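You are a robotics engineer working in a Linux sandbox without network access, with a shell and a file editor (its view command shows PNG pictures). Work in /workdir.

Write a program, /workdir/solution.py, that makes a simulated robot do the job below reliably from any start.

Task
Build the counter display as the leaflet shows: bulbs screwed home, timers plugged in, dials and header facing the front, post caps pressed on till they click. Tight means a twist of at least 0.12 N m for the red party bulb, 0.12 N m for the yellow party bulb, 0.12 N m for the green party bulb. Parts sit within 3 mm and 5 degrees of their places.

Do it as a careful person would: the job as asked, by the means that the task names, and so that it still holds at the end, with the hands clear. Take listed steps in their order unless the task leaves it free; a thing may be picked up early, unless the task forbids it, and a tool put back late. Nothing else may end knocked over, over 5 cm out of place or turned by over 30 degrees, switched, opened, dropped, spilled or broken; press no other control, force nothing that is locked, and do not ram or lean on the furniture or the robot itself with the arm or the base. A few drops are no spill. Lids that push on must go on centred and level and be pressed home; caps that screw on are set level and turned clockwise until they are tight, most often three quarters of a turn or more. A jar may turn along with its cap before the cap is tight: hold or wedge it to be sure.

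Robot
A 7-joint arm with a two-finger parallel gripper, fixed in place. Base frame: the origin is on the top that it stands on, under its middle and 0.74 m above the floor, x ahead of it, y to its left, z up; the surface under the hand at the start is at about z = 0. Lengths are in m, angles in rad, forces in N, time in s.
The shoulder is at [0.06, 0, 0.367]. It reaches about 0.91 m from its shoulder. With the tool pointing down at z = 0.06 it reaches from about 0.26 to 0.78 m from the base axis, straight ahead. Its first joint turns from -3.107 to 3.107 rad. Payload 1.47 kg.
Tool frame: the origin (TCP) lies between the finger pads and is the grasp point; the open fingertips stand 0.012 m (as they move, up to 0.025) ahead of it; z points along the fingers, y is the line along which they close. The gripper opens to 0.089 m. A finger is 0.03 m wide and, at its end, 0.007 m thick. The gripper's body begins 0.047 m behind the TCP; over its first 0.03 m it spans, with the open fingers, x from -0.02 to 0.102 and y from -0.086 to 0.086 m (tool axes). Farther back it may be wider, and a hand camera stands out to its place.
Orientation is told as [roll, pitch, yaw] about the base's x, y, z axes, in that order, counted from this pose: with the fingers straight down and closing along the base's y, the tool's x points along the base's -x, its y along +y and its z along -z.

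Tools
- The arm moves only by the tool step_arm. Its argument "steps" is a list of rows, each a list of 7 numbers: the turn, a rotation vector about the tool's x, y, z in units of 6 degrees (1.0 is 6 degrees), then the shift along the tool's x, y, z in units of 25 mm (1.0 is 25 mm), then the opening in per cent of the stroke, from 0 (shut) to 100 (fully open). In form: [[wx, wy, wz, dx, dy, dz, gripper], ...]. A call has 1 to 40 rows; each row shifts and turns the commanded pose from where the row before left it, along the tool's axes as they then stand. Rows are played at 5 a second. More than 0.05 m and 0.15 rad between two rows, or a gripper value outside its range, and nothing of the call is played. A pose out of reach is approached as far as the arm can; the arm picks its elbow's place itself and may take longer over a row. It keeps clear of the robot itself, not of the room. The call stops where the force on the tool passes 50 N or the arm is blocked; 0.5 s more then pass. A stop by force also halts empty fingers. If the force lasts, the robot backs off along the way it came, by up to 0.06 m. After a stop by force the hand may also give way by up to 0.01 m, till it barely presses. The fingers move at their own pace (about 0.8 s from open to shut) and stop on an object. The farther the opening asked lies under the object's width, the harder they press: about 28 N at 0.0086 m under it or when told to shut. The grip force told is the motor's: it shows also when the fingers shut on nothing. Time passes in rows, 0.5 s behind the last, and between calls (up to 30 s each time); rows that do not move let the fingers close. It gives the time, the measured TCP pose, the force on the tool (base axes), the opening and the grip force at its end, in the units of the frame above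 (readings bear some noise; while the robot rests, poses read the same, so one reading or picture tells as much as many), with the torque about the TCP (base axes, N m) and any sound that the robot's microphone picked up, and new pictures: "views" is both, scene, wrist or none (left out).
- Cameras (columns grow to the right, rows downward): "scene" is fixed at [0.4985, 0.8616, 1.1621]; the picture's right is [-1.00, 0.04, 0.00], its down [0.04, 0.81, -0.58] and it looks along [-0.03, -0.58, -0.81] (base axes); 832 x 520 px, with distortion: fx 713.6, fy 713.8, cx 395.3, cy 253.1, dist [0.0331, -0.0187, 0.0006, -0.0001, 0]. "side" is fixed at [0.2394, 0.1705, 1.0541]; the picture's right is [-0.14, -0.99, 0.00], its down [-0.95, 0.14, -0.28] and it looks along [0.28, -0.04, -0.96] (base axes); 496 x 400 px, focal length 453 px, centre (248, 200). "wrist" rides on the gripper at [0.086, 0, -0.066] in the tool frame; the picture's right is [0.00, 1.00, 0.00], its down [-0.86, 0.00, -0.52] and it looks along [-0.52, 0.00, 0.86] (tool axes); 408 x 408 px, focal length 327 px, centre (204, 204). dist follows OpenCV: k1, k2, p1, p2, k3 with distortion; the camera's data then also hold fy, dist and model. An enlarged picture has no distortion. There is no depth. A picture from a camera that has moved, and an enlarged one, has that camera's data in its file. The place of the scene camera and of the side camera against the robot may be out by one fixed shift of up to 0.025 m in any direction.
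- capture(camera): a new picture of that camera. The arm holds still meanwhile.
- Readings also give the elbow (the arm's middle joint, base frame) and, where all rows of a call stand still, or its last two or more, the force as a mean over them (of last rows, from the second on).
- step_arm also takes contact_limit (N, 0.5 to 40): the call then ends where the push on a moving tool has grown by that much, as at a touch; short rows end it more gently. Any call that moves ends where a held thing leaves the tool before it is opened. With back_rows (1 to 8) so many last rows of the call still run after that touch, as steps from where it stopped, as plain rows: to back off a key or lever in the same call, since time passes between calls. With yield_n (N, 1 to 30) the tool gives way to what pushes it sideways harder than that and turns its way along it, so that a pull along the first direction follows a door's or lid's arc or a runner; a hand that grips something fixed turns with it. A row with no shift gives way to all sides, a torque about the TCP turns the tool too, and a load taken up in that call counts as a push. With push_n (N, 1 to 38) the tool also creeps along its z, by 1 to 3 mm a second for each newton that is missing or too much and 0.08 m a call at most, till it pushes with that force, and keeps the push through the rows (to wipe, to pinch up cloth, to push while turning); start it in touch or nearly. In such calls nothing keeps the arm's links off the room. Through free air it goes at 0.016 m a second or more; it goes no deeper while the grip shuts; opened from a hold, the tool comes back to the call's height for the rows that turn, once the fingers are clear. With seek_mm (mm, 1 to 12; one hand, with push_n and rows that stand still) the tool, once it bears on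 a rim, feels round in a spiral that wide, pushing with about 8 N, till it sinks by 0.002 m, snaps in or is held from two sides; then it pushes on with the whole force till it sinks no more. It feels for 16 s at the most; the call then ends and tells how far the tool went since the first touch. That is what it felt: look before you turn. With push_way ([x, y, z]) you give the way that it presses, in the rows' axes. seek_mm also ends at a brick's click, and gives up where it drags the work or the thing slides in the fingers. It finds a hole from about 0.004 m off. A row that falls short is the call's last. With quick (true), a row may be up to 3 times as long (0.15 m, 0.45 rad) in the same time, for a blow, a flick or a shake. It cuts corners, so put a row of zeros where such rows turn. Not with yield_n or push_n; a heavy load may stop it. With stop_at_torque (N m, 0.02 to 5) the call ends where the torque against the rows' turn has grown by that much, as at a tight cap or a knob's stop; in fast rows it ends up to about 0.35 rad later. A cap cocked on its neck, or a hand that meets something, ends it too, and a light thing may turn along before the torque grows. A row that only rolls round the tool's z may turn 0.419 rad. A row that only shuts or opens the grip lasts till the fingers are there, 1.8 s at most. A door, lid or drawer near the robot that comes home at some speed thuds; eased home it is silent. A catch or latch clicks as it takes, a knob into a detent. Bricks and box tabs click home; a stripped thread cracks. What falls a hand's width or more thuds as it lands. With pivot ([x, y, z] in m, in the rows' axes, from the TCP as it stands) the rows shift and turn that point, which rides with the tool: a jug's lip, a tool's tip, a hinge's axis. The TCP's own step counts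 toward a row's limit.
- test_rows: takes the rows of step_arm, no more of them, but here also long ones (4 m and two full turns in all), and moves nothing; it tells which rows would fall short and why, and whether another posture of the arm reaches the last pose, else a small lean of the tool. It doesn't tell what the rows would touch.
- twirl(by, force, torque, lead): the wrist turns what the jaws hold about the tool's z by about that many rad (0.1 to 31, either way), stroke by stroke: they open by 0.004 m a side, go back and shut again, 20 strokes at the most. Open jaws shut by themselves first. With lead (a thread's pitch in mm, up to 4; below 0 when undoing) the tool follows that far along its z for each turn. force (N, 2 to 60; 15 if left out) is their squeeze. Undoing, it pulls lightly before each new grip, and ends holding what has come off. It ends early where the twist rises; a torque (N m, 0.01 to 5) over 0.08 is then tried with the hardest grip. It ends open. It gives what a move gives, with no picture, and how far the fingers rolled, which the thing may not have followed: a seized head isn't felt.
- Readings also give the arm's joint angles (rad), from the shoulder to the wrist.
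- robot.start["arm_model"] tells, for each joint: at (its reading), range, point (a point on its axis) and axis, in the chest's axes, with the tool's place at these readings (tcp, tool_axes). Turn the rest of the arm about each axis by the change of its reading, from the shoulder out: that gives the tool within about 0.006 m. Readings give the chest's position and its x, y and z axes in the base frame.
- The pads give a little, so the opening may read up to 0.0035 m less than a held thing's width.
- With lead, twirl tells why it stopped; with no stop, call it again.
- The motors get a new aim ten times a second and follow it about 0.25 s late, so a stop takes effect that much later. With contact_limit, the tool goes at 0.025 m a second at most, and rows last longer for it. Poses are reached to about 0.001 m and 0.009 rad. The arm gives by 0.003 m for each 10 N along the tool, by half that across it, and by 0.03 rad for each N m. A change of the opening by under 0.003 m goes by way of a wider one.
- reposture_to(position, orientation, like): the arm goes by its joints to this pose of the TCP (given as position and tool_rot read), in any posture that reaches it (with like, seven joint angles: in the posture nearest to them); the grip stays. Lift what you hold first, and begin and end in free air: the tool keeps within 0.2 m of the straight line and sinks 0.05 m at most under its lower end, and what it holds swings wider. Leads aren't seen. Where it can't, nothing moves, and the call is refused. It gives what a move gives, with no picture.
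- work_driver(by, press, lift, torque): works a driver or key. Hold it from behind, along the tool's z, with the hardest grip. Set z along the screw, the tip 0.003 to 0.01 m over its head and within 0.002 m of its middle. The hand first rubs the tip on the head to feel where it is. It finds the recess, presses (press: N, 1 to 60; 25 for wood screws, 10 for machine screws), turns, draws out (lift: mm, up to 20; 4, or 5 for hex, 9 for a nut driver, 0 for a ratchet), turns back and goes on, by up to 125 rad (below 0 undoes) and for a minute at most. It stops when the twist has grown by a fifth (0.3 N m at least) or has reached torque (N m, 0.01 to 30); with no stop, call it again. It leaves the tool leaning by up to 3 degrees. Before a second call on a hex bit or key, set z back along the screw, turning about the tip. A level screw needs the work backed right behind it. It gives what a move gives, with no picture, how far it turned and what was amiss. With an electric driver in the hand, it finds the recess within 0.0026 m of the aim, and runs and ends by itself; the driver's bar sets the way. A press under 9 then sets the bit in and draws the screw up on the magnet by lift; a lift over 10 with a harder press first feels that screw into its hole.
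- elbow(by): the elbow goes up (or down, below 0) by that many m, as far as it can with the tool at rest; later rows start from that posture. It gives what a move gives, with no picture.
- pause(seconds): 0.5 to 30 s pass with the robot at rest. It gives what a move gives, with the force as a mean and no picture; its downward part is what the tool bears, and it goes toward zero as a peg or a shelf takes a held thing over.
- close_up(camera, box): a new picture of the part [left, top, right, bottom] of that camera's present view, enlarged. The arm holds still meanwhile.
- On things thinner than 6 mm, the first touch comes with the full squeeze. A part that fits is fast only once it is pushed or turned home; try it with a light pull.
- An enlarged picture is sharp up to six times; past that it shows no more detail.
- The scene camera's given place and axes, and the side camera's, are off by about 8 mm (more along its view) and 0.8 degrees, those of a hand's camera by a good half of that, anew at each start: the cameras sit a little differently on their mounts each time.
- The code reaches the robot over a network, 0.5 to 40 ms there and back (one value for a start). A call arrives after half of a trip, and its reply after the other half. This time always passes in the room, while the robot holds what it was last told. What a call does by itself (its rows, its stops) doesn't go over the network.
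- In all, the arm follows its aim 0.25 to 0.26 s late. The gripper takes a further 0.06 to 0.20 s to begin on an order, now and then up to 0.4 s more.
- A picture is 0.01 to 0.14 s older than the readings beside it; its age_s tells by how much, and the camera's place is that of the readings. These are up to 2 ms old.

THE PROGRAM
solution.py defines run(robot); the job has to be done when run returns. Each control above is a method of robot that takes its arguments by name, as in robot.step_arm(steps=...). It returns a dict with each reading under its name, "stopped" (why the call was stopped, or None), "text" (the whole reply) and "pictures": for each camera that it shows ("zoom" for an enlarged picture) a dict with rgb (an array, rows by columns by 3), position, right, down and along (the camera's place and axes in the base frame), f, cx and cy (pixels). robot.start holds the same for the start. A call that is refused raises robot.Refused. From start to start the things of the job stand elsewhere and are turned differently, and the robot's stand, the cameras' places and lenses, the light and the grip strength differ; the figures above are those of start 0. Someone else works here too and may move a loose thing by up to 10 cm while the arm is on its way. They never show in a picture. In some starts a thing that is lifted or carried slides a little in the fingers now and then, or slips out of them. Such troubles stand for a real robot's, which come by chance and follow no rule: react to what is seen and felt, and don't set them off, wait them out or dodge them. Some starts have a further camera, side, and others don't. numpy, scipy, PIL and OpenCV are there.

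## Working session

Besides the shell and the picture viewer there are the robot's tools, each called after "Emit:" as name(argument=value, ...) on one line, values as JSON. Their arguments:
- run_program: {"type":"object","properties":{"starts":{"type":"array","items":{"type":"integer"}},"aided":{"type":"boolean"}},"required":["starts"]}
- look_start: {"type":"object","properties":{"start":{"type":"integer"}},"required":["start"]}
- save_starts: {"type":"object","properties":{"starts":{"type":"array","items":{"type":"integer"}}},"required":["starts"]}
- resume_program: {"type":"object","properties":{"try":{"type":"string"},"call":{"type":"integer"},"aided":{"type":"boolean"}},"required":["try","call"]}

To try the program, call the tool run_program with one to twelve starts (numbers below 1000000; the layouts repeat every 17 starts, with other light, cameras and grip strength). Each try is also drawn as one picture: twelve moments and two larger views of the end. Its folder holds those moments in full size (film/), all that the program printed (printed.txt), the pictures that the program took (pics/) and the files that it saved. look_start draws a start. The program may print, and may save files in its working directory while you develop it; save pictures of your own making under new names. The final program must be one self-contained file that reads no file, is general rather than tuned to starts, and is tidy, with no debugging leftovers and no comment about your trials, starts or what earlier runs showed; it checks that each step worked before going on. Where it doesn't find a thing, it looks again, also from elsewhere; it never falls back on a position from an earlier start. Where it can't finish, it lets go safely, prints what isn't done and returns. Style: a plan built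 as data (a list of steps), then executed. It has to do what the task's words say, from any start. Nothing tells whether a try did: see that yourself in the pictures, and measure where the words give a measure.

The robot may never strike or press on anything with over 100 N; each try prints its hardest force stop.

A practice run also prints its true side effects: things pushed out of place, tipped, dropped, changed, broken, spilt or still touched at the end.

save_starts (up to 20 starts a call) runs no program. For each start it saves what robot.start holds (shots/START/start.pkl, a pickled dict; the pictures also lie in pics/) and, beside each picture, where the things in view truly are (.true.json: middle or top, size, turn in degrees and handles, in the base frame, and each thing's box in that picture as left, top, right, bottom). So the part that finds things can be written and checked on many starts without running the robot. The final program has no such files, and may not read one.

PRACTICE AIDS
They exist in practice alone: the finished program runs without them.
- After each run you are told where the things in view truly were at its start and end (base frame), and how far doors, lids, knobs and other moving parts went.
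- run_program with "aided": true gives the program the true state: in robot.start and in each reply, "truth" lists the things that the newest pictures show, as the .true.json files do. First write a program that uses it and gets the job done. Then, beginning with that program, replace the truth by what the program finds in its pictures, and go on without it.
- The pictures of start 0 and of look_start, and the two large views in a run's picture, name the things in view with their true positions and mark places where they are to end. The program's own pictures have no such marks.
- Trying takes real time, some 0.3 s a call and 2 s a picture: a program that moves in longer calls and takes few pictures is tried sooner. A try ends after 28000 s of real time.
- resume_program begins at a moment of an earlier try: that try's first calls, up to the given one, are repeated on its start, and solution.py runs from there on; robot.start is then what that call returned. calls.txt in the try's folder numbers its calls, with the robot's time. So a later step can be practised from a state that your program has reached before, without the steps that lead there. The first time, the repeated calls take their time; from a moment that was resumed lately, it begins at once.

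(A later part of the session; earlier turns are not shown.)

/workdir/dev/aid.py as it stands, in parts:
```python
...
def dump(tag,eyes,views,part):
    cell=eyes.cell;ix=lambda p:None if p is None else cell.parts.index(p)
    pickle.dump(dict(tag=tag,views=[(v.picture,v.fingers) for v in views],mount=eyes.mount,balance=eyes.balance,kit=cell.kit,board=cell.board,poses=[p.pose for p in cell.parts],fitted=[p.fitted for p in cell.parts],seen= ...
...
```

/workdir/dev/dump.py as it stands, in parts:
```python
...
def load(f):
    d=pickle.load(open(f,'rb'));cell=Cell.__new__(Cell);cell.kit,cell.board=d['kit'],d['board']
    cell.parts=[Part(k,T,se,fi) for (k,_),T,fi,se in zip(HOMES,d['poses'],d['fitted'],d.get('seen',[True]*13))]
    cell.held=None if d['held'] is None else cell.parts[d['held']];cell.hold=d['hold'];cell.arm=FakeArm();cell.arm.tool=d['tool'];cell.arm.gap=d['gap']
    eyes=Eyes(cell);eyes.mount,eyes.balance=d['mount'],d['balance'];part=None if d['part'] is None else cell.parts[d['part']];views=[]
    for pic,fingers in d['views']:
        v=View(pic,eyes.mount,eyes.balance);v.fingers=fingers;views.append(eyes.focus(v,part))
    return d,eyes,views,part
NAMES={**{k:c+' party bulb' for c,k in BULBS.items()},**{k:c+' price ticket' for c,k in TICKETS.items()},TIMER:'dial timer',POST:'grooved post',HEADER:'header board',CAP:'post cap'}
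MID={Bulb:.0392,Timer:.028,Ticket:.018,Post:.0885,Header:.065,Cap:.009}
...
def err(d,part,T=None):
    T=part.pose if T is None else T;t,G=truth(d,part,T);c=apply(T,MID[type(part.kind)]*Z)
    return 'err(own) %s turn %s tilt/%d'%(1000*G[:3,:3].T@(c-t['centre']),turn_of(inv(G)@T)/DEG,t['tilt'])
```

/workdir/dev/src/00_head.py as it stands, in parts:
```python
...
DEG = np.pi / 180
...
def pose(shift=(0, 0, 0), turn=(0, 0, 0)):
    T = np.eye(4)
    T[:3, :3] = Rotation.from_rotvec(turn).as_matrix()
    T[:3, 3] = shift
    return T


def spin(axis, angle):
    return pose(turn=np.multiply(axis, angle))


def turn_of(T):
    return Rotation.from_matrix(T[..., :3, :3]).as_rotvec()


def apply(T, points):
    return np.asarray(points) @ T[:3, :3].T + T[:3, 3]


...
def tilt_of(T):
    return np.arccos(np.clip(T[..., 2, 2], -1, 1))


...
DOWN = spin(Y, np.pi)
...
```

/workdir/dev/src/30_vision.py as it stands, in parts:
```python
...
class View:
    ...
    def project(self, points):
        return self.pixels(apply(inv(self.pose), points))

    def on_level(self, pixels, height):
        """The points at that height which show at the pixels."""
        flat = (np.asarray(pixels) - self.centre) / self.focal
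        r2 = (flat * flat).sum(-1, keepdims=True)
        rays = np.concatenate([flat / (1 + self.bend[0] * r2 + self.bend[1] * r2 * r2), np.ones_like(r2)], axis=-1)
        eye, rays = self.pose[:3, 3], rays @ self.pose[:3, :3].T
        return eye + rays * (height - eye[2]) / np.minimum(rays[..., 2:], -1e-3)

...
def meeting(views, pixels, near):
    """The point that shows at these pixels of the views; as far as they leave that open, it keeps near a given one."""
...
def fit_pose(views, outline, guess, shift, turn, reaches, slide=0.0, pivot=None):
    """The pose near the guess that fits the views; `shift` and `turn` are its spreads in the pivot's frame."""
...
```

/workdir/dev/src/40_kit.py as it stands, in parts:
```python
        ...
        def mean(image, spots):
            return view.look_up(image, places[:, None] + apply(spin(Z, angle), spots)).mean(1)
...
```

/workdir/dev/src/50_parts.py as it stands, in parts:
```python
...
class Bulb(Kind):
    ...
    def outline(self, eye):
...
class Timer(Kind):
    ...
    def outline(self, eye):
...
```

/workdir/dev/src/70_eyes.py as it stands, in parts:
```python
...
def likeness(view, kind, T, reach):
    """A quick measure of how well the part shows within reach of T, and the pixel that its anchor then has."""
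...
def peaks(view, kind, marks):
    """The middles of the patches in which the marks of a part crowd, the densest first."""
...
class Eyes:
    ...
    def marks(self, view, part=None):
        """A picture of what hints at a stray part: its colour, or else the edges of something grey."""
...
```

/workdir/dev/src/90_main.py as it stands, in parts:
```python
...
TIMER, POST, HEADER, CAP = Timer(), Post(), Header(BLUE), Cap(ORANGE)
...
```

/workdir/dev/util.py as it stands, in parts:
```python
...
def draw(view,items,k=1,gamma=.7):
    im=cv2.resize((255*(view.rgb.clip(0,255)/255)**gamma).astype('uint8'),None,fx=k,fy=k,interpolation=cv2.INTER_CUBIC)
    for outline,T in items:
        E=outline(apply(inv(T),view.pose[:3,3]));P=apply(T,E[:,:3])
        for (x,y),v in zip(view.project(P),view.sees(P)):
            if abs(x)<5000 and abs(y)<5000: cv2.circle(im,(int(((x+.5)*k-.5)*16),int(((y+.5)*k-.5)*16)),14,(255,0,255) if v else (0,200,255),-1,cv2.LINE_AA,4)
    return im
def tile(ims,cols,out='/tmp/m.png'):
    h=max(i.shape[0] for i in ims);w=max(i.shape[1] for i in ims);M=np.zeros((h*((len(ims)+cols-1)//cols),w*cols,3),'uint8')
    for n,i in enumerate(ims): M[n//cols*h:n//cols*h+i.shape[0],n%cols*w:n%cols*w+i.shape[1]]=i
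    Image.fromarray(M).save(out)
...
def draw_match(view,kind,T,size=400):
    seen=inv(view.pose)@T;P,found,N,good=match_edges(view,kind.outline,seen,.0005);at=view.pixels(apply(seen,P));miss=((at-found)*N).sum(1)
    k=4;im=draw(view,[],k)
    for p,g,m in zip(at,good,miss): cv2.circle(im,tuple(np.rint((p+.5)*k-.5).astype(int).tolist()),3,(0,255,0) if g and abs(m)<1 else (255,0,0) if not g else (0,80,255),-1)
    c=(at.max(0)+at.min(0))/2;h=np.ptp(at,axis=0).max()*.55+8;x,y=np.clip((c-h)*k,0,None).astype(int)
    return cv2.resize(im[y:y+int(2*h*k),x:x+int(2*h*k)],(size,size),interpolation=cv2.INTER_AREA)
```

```bash
cd /workdir; cat dev/src/30_vision.py
```

```text
# ---------------------------------------------------------------- fitting shapes to pictures

BRIGHT = np.ones(3) / 3


class View:
    """A picture, its camera, and the blocks that may stand between the camera and what it looks at."""

    def __init__(self, picture, mount=np.eye(4), balance=1.0):
        self.rgb = (picture['rgb'] * balance).astype(np.float32)
        self.size = np.array(self.rgb.shape[1::-1])
        self.given = camera_pose(picture)
        self.pose = self.given @ mount
        self.focal = np.array([picture['f'], picture.get('fy', picture['f'])])
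        self.centre = np.array([picture['cx'], picture['cy']]) - 0.5
        self.bend = np.array(picture.get('dist', (0.0, 0.0)))[:2]
        self.screens = []

    def pixels(self, points):
        """Where points given in the camera's frame show."""
        flat = points[..., :2] / np.maximum(points[..., 2:], 1e-3)
        r2 = np.minimum((flat * flat).sum(-1, keepdims=True), 1)
        return self.centre + self.focal * flat * (1 + self.bend[0] * r2 + self.bend[1] * r2 * r2)

    def project(self, points):
        return self.pixels(apply(inv(self.pose), points))

    def on_level(self, pixels, height):
        """The points at that height which show at the pixels."""
        flat = (np.asarray(pixels) - self.centre) / self.focal
        r2 = (flat * flat).sum(-1, keepdims=True)
        rays = np.concatenate([flat / (1 + self.bend[0] * r2 + self.bend[1] * r2 * r2), np.ones_like(r2)], axis=-1)
        eye, rays = self.pose[:3, 3], rays @ self.pose[:3, :3].T
        return eye + rays * (height - eye[2]) / np.minimum(rays[..., 2:], -1e-3)

    def inside(self, pixels, border=1):
        return ((pixels >= border) & (pixels <= self.size - 1 - border)).all(-1)

    def colours(self, pixels):
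        flat = pixels.reshape(len(pixels), -1, 2).astype(np.float32)
        found = cv2.remap(self.rgb, flat, None, cv2.INTER_LINEAR, borderMode=cv2.BORDER_REPLICATE)
        return found.reshape(*pixels.shape[:-1], 3)

    def look_up(self, image, points):
        """Values of a one-channel image at points of the base frame; 0 outside the picture."""
        pixels = self.project(points)
        column, row = np.moveaxis(np.clip(np.rint(pixels), 0, self.size - 1).astype(int), -1, 0)
        return image[row, column] * self.inside(pixels)

    def sees(self, points):
        return self.inside(self.project(points), 3) & ~screened(self.pose[:3, 3], points, self.screens)

    def box_around(self, points, border=6):
        """A box for close_up that holds the points."""
        pixels = self.project(points)
        low, high = pixels.min(0) - border, pixels.max(0) + border
        half = np.minimum(self.size * max(((high - low) / self.size).max(), 1 / 6), self.size) / 2
        middle = np.clip((low + high) / 2, half, self.size - half)
        return np.rint(np.r_[middle - half, middle + half]).astype(int).tolist()


def screened(eye, points, blocks):
    """Which of the points are hidden from the eye by a block."""
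    if not blocks:
        return np.zeros(len(points), bool)
    poses, halves, roundings = map(np.array, zip(*blocks))
    origins, ways = (eye - poses[:, None, :3, 3]) @ poses[:, :3, :3], (points - eye) @ poses[:, :3, :3]
    ways[np.abs(ways) < 1e-9] = 1e-9
    middle, half = -origins / ways, (halves + roundings[:, None])[:, None] / np.abs(ways)
    end = 1 - 0.002 / norm(points - eye, axis=1)
    return (np.maximum((middle - half).max(2), 0) < np.minimum((middle + half).min(2), end)).any(0)


def meeting(views, pixels, near):
    """The point that shows at these pixels of the views; as far as they leave that open, it keeps near a given one."""
    normal, known = 0.01 * np.eye(3), 0.01 * near
    for view, pixel in zip(views, pixels):
        eye = view.pose[:3, 3]
        way = unit(view.on_level(pixel, 0) - eye)
        across = np.eye(3) - np.outer(way, way)
        normal, known = normal + across, known + across @ eye
    return np.linalg.solve(normal, known)


# An edge is a row of 13 numbers: a point, the edge's direction there, a direction that leads out of the shape, the
# mix of red, green and blue that is stronger inside than outside, and 1 if that mix may just as well be weaker.
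NO_EDGES = np.zeros((0, 13))


def edges(points, along, outward, mix, either=0):
    count = len(points)
    return np.hstack([np.broadcast_to(part, (count, width))
                      for part, width in ((points, 3), (along, 3), (outward, 3), (mix, 3), (either, 1))])


def line(a, b, outward, mix, count, trim=0.12, either=0):
    a, b = np.array(a, float), np.array(b, float)
    return edges(a + np.linspace(trim, 1 - trim, count)[:, None] * (b - a), unit(b - a), outward, mix, either)


def ring(centre, radius, mix, count, normal=Z, either=0):
    first = unit(np.cross(normal, X if abs(normal[0]) < 0.9 else Y))
    angles = np.arange(count)[:, None] * 2 * np.pi / count
    outward = np.cos(angles) * first + np.sin(angles) * np.cross(normal, first)
    return edges(np.add(centre, radius * outward), np.cross(normal, outward), outward, mix, either)


def frame(centre, half_x, half_y, mix, count, trim=0.15):
    """The four sides of a level rectangle."""
    return np.vstack([line(np.add(centre, out - along), np.add(centre, out + along), unit(out), mix, count, trim)
                      for out, along in ((half_x * X, half_y * Y), (-half_x * X, half_y * Y),
                                         (half_y * Y, half_x * X), (-half_y * Y, half_x * X))])


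def skyline(rim, eye):
    """Those edges of a top face whose side wall is turned away from the eye."""
    return rim[((rim[:, :3] - eye) * rim[:, 6:9]).sum(1) > -0.01]


def near_side(rim, eye):
    return rim[(unit(eye - rim[:, :3]) * rim[:, 6:9]).sum(1) > 0.1]


def ball_outline(centre, radius, eye, mix, count):
    way, distance = unit(eye - centre), norm(eye - centre)
    return ring(centre + way * radius ** 2 / distance, radius * np.sqrt(1 - (radius / distance) ** 2), mix, count, way)


def cone_outline(foot, head, eye, mix, count, either=0):
    """The two flanks of a cone round the z axis, given by its height and radius at either end."""
    (z0, r0), (z1, r1) = foot, head
    slope = (r1 - r0) / (z1 - z0)
    share = (r0 + slope * (eye[2] - z0)) / max(norm(eye[:2]), 1e-6)
    if abs(share) >= 1:
        return NO_EDGES
    sides = [apply(spin(Z, azimuth(eye) + way * np.arccos(share)), X) for way in (-1, 1)]
    return np.vstack([line(r0 * side + z0 * Z, r1 * side + z1 * Z, side - slope * Z, mix, count, either=either)
                      for side in sides])


def placed(T, shape):
    return np.hstack([apply(T, shape[:, :3]), shape[:, 3:6] @ T[:3, :3].T, shape[:, 6:9] @ T[:3, :3].T, shape[:, 9:]])


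def box_outline(centre, half, eye, mix, spacing, rounding=0.0, either=0):
    """The silhouette of a box; `half` includes the rounding."""
    found, axes, half = [NO_EDGES], np.eye(3), np.array(half, float)
    for i, j, k in ((0, 1, 2), (1, 2, 0), (2, 0, 1)):
        for a, b in itertools.product((-1, 1), repeat=2):
            corner = np.add(centre, a * (half[j] - rounding) * axes[j] + b * (half[k] - rounding) * axes[k])
            way = eye - corner
            if (a * way[j] > rounding) != (b * way[k] > rounding):
                outward = unit(np.cross(axes[i], way))
                outward *= np.sign(outward @ (a * axes[j] + b * axes[k]))
                middle, reach = corner + rounding * outward, (half[i] - rounding) * axes[i]
                count = int(np.clip(2 * half[i] / spacing, 2, 24))
                found.append(line(middle - reach, middle + reach, outward, mix, count, max(0.3 / count, 0.04), either))
    return np.vstack(found)


def edge_pixels(view, shape, T):
    """Pixels of the edges of a shape that stands at T in the camera's frame, and their outward normals."""
    at = view.pixels(apply(T, shape[:, :3]))
    along = view.pixels(apply(T, shape[:, :3] + 1e-4 * shape[:, 3:6])) - at
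    outward = view.pixels(apply(T, shape[:, :3] + 1e-4 * shape[:, 6:9])) - at
    normals = unit(along[:, ::-1] * (1, -1))
    return at, normals * np.sign((normals * outward).sum(1))[:, None]


def contrasts(view, shape, at, normals, reach):
    """How strong an edge of the right kind is at each offset along the normals."""
    step = max(0.5, reach / 16)
    count = int(np.ceil(reach / step)) + 4
    offsets = np.arange(-count, count + 1) * step
    spots = at[:, None, None] + offsets[:, None, None] * normals[:, None, None] \
        + np.array([-1.2, 0, 1.2])[:, None] * (normals[:, ::-1] * (1, -1))[:, None, None]
    colours = view.colours(spots).mean(2)
    slope = -gaussian_filter1d(np.einsum('nkc,nc->nk', colours, shape[:, 9:12]), 1.6, axis=1, order=1) / step
    slope = np.where(shape[:, 12:] > 0, np.abs(slope), slope) * view.inside(spots[:, :, 1])
    level = 12 + colours.mean((1, 2))[:, None]
    return offsets[3:-3], (slope * max(1, step) / level)[:, 3:-3]


def best_shift(view, shape, at, normals, reach, steps=14):
    """The shift of the whole outline, in pixels, that lays it best on the picture's edges, and how well."""
    step = max(1.0, reach / steps)
    span = np.arange(-reach, reach + step / 2, step)
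    shifts = np.stack(np.meshgrid(span, span), -1).reshape(-1, 2)
    spots, across = at[:, None] + shifts, (1.0 + step / 2) * normals[:, None]
    inner, outer = view.colours(spots - across), view.colours(spots + across)
    step_down = np.einsum('nkc,nc->nk', inner - outer, shape[:, 9:12]) / (12 + (inner + outer).mean(-1) / 2)
    step_down = np.where(shape[:, 12:] > 0, np.abs(step_down), step_down) * view.inside(spots)
    scores = np.clip(step_down, -0.1, 0.25).mean(0)
    return shifts[scores.argmax()], scores.max()


def match_edges(view, outline, T, reach, slide=0.0):
    """Visible edge points of a shape at T in the camera's frame, their matches in the picture, and which are good."""
    shape = outline(inv(T)[:3, 3])
    shape = shape[view.sees(apply(view.pose @ T, shape[:, :3]))]
    if len(shape) < 4:
        return np.zeros((0, 3)), np.zeros((0, 2)), np.zeros((0, 2)), np.zeros(0, bool)
    at, normals = edge_pixels(view, shape, T)
    scale = view.focal[0] / np.median(apply(T, shape[:, :3])[:, 2])
    if slide:
        at = at + best_shift(view, shape, at, normals, slide * scale)[0]
    offsets, strength = contrasts(view, shape, at, normals, max(1.5, reach * scale))
    peaks = (strength[:, 1:-1] >= strength[:, :-2]) & (strength[:, 1:-1] >= strength[:, 2:])
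    best = (strength[:, 1:-1] * peaks * (1 - 0.5 * (offsets[1:-1] / offsets[-1]) ** 2)).argmax(1)
    rows = np.arange(len(best))
    before, top, after = (strength[rows, best + i] for i in range(3))
    fraction = np.clip(0.5 * (before - after) / np.minimum(before - 2 * top + after, -1e-9), -0.5, 0.5)
    offset = offsets[best + 1] + fraction * (offsets[1] - offsets[0])
    return shape[:, :3], at + offset[:, None] * normals, normals, peaks[rows, best] & (top > 0.015)


@dataclass
class Fit:
    """Fitted parameters, the number of edges in view, and how many of them the pictures bear out."""
    values: np.ndarray
    tried: int
    count: int

    @property
    def support(self):
        return self.count / max(self.tried, 1)

    @property
    def merit(self):
        return self.count * self.support


def fit(terms, spread, reaches, slide=0.0):
    """Parameters, starting from zero with the given spread, that lay outlines on pictures.

    A term is a view, an outline, and a function from the parameters to the shape's pose in that camera's frame.
    """
    spread = np.array(spread, float)
    values, tweak = np.zeros(len(spread)), np.eye(len(spread)) * 1e-6
    for turn, reach in enumerate(reaches):
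        matches = [match_edges(view, outline, place(values), reach, slide if turn == 0 else 0)
                   for view, outline, place in terms]
        good = np.concatenate([match[3] for match in matches])
        metres = np.concatenate([apply(place(values), match[0])[:, 2] / view.focal[0]
                                 for (view, _, place), match in zip(terms, matches)])
        noise = np.hypot(0.3, 6e-5 / metres)

        def misses(trial):
            return np.concatenate([((view.pixels(apply(place(trial), points)) - found) * normals).sum(1)
                                   for (view, _, place), (points, found, normals, _) in zip(terms, matches)])

        miss = misses(values)
        slopes = np.array([misses(values + change) - miss for change in tweak]).T * 1e6
        step = np.zeros(len(spread))
        for softness in ((8, 3, 1, 1) if turn == 0 and slide else (2, 1, 1, 1)):
            weights = good / noise ** 2 / (1 + ((miss + slopes @ step) / softness / (noise + 0.2 * reach / metres)) ** 2)
            normal = (slopes.T * weights) @ slopes + np.diag(spread ** -2)
            step = -np.linalg.solve(normal, (slopes.T * weights) @ miss + values / spread ** 2)
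        values = values + step
    close = good & (np.abs(miss + slopes @ step) < 3 * noise)
    return Fit(values, len(close), int(close.sum()))


def nudge(values):
    return pose(values[:3], values[3:6])


def fit_pose(views, outline, guess, shift, turn, reaches, slide=0.0, pivot=None):
    """The pose near the guess that fits the views; `shift` and `turn` are its spreads in the pivot's frame."""
    pivot = guess if pivot is None else pivot
    rest = inv(pivot) @ guess
    terms = [(view, outline, lambda values, seen=inv(view.pose) @ pivot: seen @ nudge(values) @ rest) for view in views]
    result = fit(terms, np.r_[np.broadcast_to(shift, 3), np.broadcast_to(turn, 3)], reaches, slide)
    return pivot @ nudge(result.values) @ rest, result


def ramp(values, low, high):
    return np.clip((values - low) / (high - low), 0, 1)
```

```bash
cd /workdir/dev; cat > t_show.py <<'E'
from dump import *
ims=[]
for a in sys.argv[1:]:
    r,s,n=a.split(':')
    f=sorted(glob.glob('/workdir/runs/%03d_start%s/d%04d_*.pkl'%(int(r),s,int(n))))[0];d,eyes,vs,part=load(f)
    for v in vs[:3]: ims.append(draw(v,[(part.kind.outline,part.pose)] if part.seen else []))
tile(ims,3)
E
python t_show.py 31:64:366 31:66:219 31:66:29
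```

```text
(no output)
```

View /tmp/m.png

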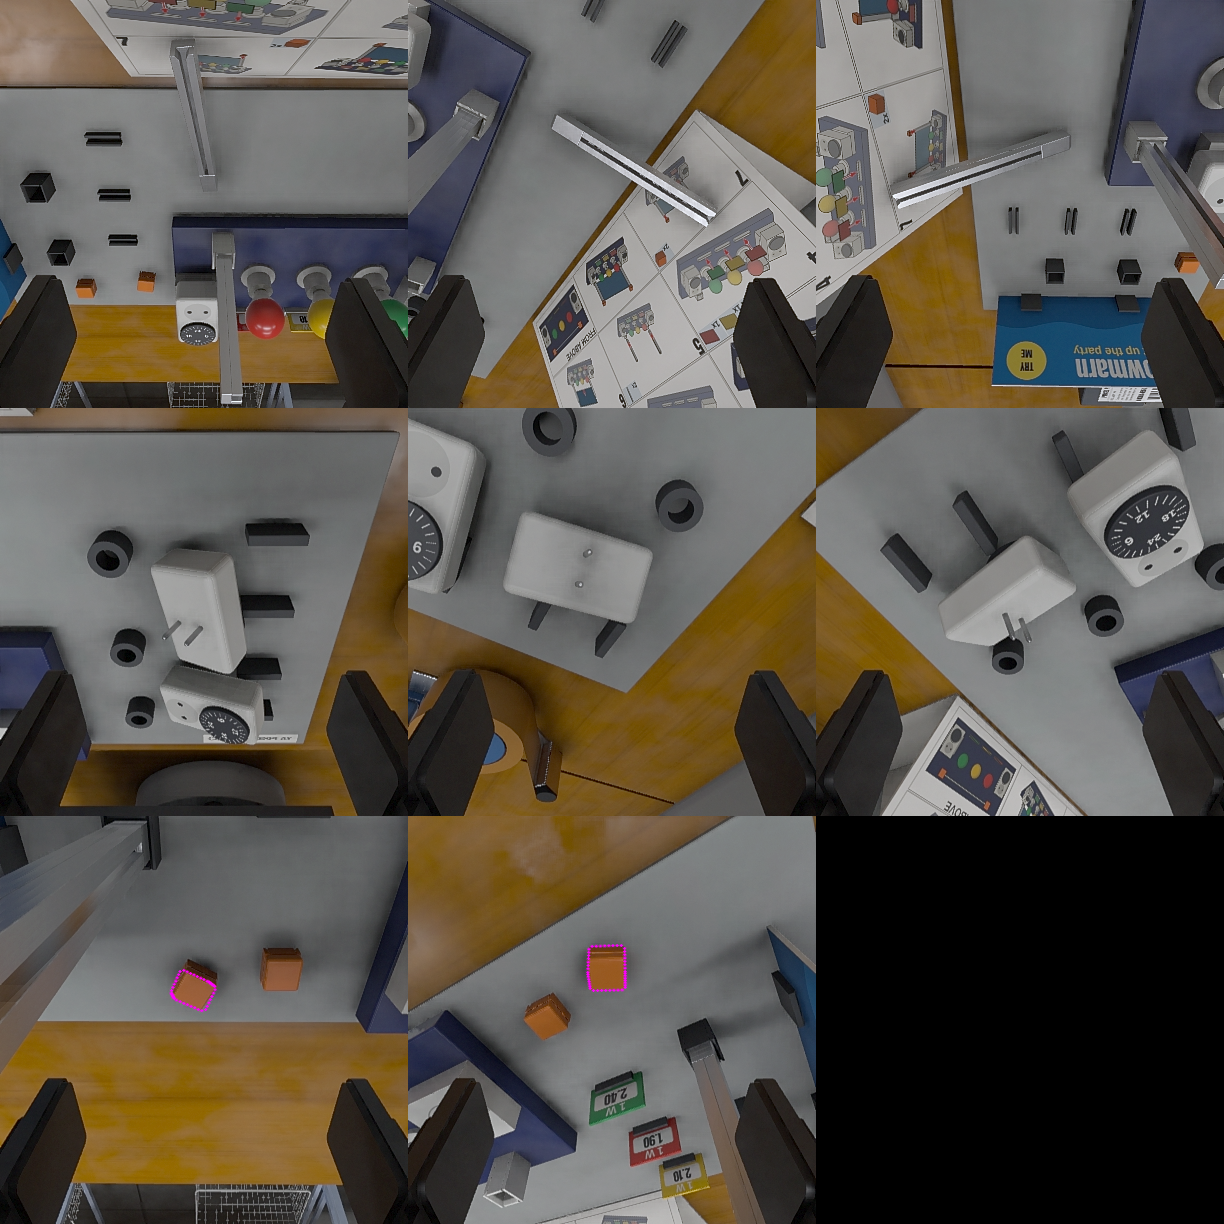

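```bash
cd /workdir/dev; cat > t_diag.py <<'E'
from dump import *
a=sys.argv[1];r,s,n=a.split(':')
f=sorted(glob.glob('/workdir/runs/%03d_start%s/d%04d_study*.pkl'%(int(r),s,int(n))))[0];d,eyes,views,part=load(f)
kind=part.kind;ts=[t for t in d['truth'] if t['name']==NAMES[kind]];t=max(ts,key=lambda t:t['tilt']);print(t)
centre=np.array(t['centre']);part.seen=False;pix=[]
for v in views:
    pix.append(next((p for p in peaks(v,kind,eyes.marks(v,part)) if norm(v.on_level(p,centre[2])-centre)<.04+kind.anchor[2]),None))
print(pix,[v.project(centre) for v in views]);c=meeting(views,pix,centre);print('centre err',1000*(c-centre))
def refine(guess, reaches=(0.003, 0.002, 0.0012, 0.0007, 0.0005)):
    return fit_pose(views, kind.outline, guess, 0.01, 0.2, reaches, pivot=guess @ pose(kind.anchor))
res=[]
for az in np.arange(0,360,10)*DEG:
  for sp in np.arange(0,360 if kind is TIMER else 90,15)*DEG:
    T=pose(centre)@spin(Z,az)@spin(X,t['tilt']*DEG)@spin(Z,sp)@pose(-MID[type(kind)]*Z)
    res.append((sum(likeness(v,kind,T,.006)[0] for v in views),T))
res.sort(key=lambda x:-x[0])
best=None
for sc,T in res[:8]:
    T2,q=refine(refine(T,(0.008,0.006,0.004,0.003))[0]);print('%.2f sup %.2f n %d tilt %.0f'%(sc,q.support,q.count,tilt_of(T2)/DEG),1000*(apply(T2,MID[type(kind)]*Z)-centre))
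    if best is None or q.merit>best[1].merit: best=T2,q
pickle.dump(best[0],open('/tmp/best_%s.pkl'%a,'wb'))
tile([draw_match(v,kind,best[0],330) for v in views],3,'/tmp/m_%s.png'%s)
E
python t_diag.py 31:64:366 & python t_diag.py 31:66:219 > /tmp/o2; wait; cat /tmp/o2; python -c "
from PIL import Image;import numpy as np
Image.fromarray(np.vstack([np.array(Image.open('/tmp/m_%d.png'%s)) for s in (64,66)])).save('/tmp/m.png')"
```

```text
{'name': 'grooved post', 'centre': [0.464, 0.465, 0.054], 'size': [0.016, 0.016, 0.177], 'yaw': 176.0, 'tilt': 64, 'foot_top_z': [0.008, 0.1]}
[array([202.93, 144.29]), array([186.  , 141.52]), array([204.4 , 151.59])] [array([199.76, 135.09]), array([222.24, 165.72]), array([171.53, 164.9 ])]
centre err [-30.43  -3.65 -29.01]
1.60 sup 0.80 n 270 tilt 64 [ 0.11 -0.05  0.02]
1.50 sup 0.80 n 270 tilt 64 [ 0.11 -0.05  0.02]
1.50 sup 0.51 n 148 tilt 62 [-0.18  0.45  1.57]
1.47 sup 0.52 n 151 tilt 59 [ 2.85 -1.28 -3.47]
1.40 sup 0.62 n 205 tilt 63 [ 1.19 -2.66  0.53]
1.36 sup 0.58 n 181 tilt 64 [ 3.57 -0.43 -2.39]
1.34 sup 0.46 n 133 tilt 65 [ 3.28 -3.67  0.79]
1.29 sup 0.58 n 193 tilt 66 [ 1.52 -2.95  1.22]
{'name': 'dial timer', 'centre': [0.378, 0.014, 0.044], 'size': [0.052, 0.088, 0.056], 'yaw': 102.0, 'tilt': 147, 'foot_top_z': [0.005, 0.082]}
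[array([196.2 , 166.31]), array([179.28, 135.07]), array([226.82, 150.64])] [array([197.87, 208.94]), array([171.27, 162.49]), array([191.21, 196.13])]
centre err [ -7.66   2.6  -57.12]
1.95 sup 0.91 n 182 tilt 147 [-0.14  0.92  0.19]
1.90 sup 0.87 n 174 tilt 147 [-0.13  0.91  0.16]
1.59 sup 0.91 n 182 tilt 147 [-0.14  0.92  0.19]
1.55 sup 0.87 n 174 tilt 147 [-0.13  0.91  0.17]
1.41 sup 0.91 n 182 tilt 147 [-0.14  0.92  0.19]
1.35 sup 0.87 n 174 tilt 147 [-0.13  0.91  0.17]
1.34 sup 0.91 n 182 tilt 147 [-0.14  0.92  0.19]
1.27 sup 0.91 n 182 tilt 147 [-0.14  0.92  0.19]
```

View /tmp/m.png

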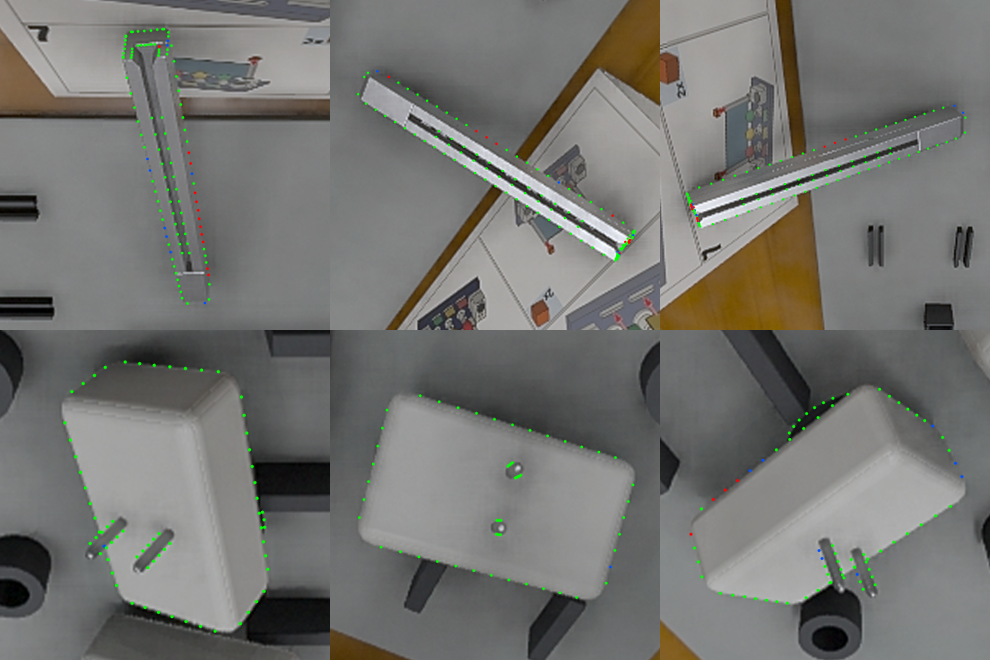

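```bash
cd /workdir/dev; cat > t_show2.py <<'E'
from dump import *
ims=[]
for a in sys.argv[1:]:
    r,s,n=a.split(':')
    f=sorted(glob.glob('/workdir/runs/%03d_start%s/d%04d_hold*.pkl'%(int(r),s,int(n))))[0];d,eyes,vs,part=load(f)
    T=d['tool']@d['hold'];print(a,'hold',1000*d['hold'][:3,3],turn_of(d['hold']@DOWN)/DEG,err(d,part,T))
    ims.append(draw_match(vs[0],part.kind,T,300));ims.append(cv2.resize(draw(vs[-1],[(part.kind.outline,T)]),(300,300)))
tile(ims,4)
E
python t_show2.py 31:66:491 31:64:744 31:64:486 31:64:552; cat t_reg.py
```

```text
31:66:491 hold [ 0.77  0.   32.99] [  0.   0. 180.] err(own) [-0.62  0.58 -0.18] turn [-0.16 -0.43 90.02] tilt/2
31:64:744 hold [-8.36  0.   28.07] [-90.    -0.   155.88] err(own) [-0.88 -1.08 -0.41] turn [  0.08  -0.23 -90.08] tilt/1
31:64:486 hold [-0.5   0.   33.82] [  0.   0. 180.] err(own) [2.27 0.8  0.5 ] turn [-0.05 -0.17 -0.19] tilt/0
31:64:552 hold [ 8.55  0.   33.79] [ 90.     0.   155.88] err(own) [ 0.08 -0.02 -0.42] turn [ 0.28 -0.08 -0.13] tilt/0
"""t_reg.py TAG KINDS [RUNGLOB]: replays dumps, prints statistics and the worst cases"""
from dump import *
import os,re
from multiprocessing import Pool
tag,kinds=sys.argv[1],sys.argv[2].split(',');runs=sys.argv[3] if len(sys.argv)>3 else '02[0-9]'
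IDX={'bulb':(0,1,2),'timer':(3,4),'ticket':(5,6,7),'post':(8,9),'header':(10,),'cap':(11,12)}
import solution as S
LAST={}
_fit=S.fit
def fit_(*a,**k):
    LAST['fit']=r=_fit(*a,**k);return r
S.fit=fit_
def one(f):
    d,eyes,views,part=load(f);kind=part.kind;t,G=truth(d,part);mid=MID[type(kind)]*Z;extra=''
    if tag=='spot':
        off=norm(apply(part.pose,mid)-t['centre']);ok=eyes.track(part,views[0])
        if not ok and (off>.007 or abs(tilt_of(part.pose)/DEG-t['tilt'])>8): return None
        r=settle(views[:1],kind,part.pose,0 if ok else .008)[1]
    elif tag=='hold':
        eyes.view=lambda box=None:views[-1];rolls=(0,)
        if isinstance(kind,Bulb): rolls=kind.SLIGHT
        eyes.check_hold(views[0],rolls);part.pose=d['tool']@eyes.cell.hold;ok=True;r=LAST['fit']
    else:
        plan=make_plan();goal=min([s.goal(d['kit']) for s in plan if s.kind is kind],key=lambda g:norm(apply(g,mid)-t['centre']))
        if norm(apply(goal,mid)-t['centre'])>.0025: return None
        part.pose=goal
        for n in range(1,len(views)+1):
            ok=eyes.shows_home(part,goal,views[:n])
            if ok: break
        r=LAST['fit'];extra='views %d mis %.2f'%(n,misplacement(kind,part.pose,kind.nearest(goal,part.pose)))
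    e=1000*(apply(part.pose,mid)-t['centre'])
    return ok,e,tilt_of(part.pose)/DEG-t['tilt'],r.support,r.count,f.split('/')[-2][:3]+':'+f.split('start')[-1].replace('/d',':')[:-4],extra,t['tilt']
for k in kinds:
    fs=[f for i in IDX[k] for f in sorted(glob.glob('/workdir/runs/%s_start*/d*_%s%d.pkl'%(runs,tag,i)))]
    with Pool(2) as p: R=[r for r in p.map(one,fs) if r]
    E=np.array([r[1] for r in R if r[0]]);T=np.array([r[2] for r in R if r[0]]);S_=np.array([r[3] for r in R])
    print('##',k,len(R),'fails',sum(not r[0] for r in R),'mean',E.mean(0),'xy50/90',np.percentile(norm(E[:,:2],axis=1),(50,90)),'z50/90',np.percentile(abs(E[:,2]),(50,90)),'tilt50/90',np.percentile(abs(T),(50,90)),'sup5/25/50',np.percentile(S_,(5,25,50)))
    for r in sorted(R,key=lambda r:-(100*(not r[0])+norm(r[1])+abs(r[2])/2))[:int(os.environ.get('N',5))]: print('  ',r[5],r[0],r[1].round(1),'dtilt %.1f/%d sup %.2f n %d'%(r[2],r[7],r[3],r[4]),r[6])
```

View /tmp/m.png

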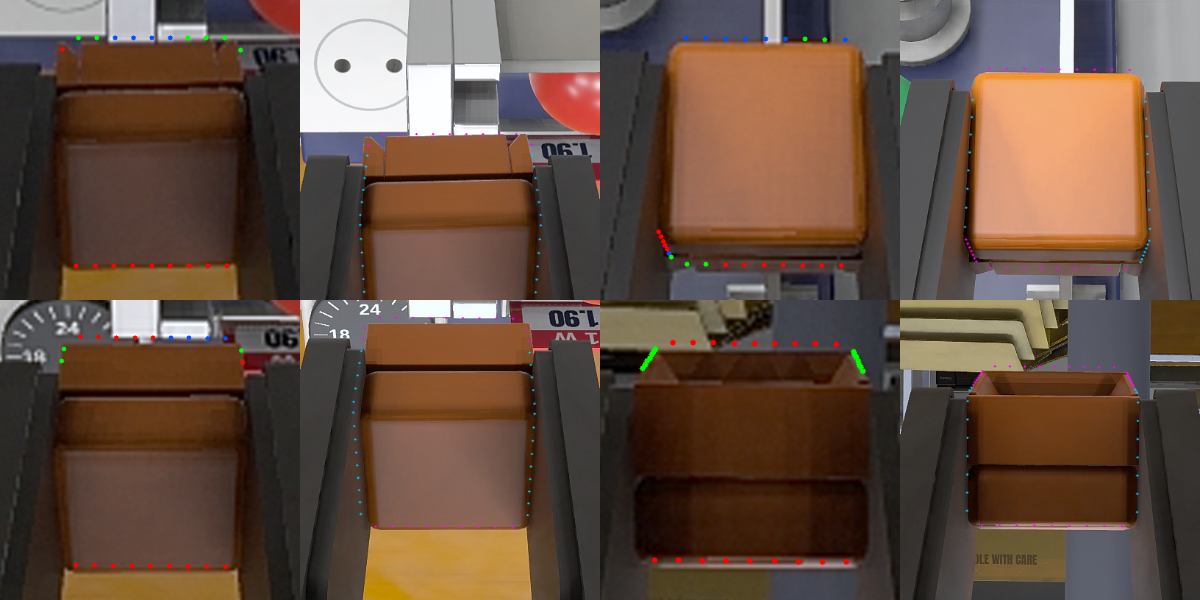

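```bash
cd /workdir/dev; time N=8 python t_reg.py hold cap '0[23][0-9]' 2>&1 | cut -c1-170; python - <<'E'
from dump import *
for a in ('66/d0491','64/d0486','64/d0552','64/d0744'):
    d,eyes,vs,part=load(glob.glob('/workdir/runs/031_start%s_hold*'%a)[0]);v=vs[0];T=d['tool']@d['hold']
    sh=part.kind.outline(apply(inv(T),v.pose[:3,3]));p=v.project(apply(T,sh[:,:3]));r=int(p[:,1].max());c=int(p[:,0].mean())
    print(a,[v.rgb[r+i,c-5:c+5].mean(0).round().astype(int).tolist() for i in (-8,-4,-2,-1,0,1,2,4)])
E
```

```text
multiprocessing.pool.RemoteTraceback: 
"""
Traceback (most recent call last):
  File "/workdir/dev/t_reg.py", line 22, in one
    eyes.check_hold(views[0],rolls);part.pose=d['tool']@eyes.cell.hold;ok=True;r=LAST['fit']
    ~~~~~~~~~~~~~~~^^^^^^^^^^^^^^^^
  File "/workdir/solution.py", line 1628, in check_hold
    kind, seen, view = part.kind, inv(self.arm.camera @ self.mount), self.focus(view, part)
                                      ^^^^^^^^^^^^^^^
AttributeError: 'FakeArm' object has no attribute 'camera'
"""

The above exception was the direct cause of the following exception:

Traceback (most recent call last):
  File "/workdir/dev/t_reg.py", line 35, in <module>
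    with Pool(2) as p: R=[r for r in p.map(one,fs) if r]
                                     ~~~~~^^^^^^^^
AttributeError: 'FakeArm' object has no attribute 'camera'
66/d0491 [[54, 34, 28], [53, 34, 28], [53, 33, 27], [54, 34, 27], [55, 32, 20], [53, 26, 4], [102, 69, 35], [107, 69, 27]]
64/d0486 [[66, 41, 33], [67, 42, 32], [68, 42, 32], [68, 41, 30], [71, 42, 30], [64, 32, 12], [94, 58, 28], [117, 77, 29]]
64/d0552 [[35, 13, 3], [32, 11, 2], [30, 9, 0], [32, 8, 0], [72, 47, 39], [59, 31, 20], [128, 107, 100], [48, 35, 15]]
64/d0744 [[72, 26, 0], [44, 31, 27], [23, 9, 4], [51, 37, 33], [48, 33, 29], [48, 34, 30], [45, 34, 32], [53, 51, 57]]
real	0m1.478s
user	0m1.492s
sys	0m0.191s
```

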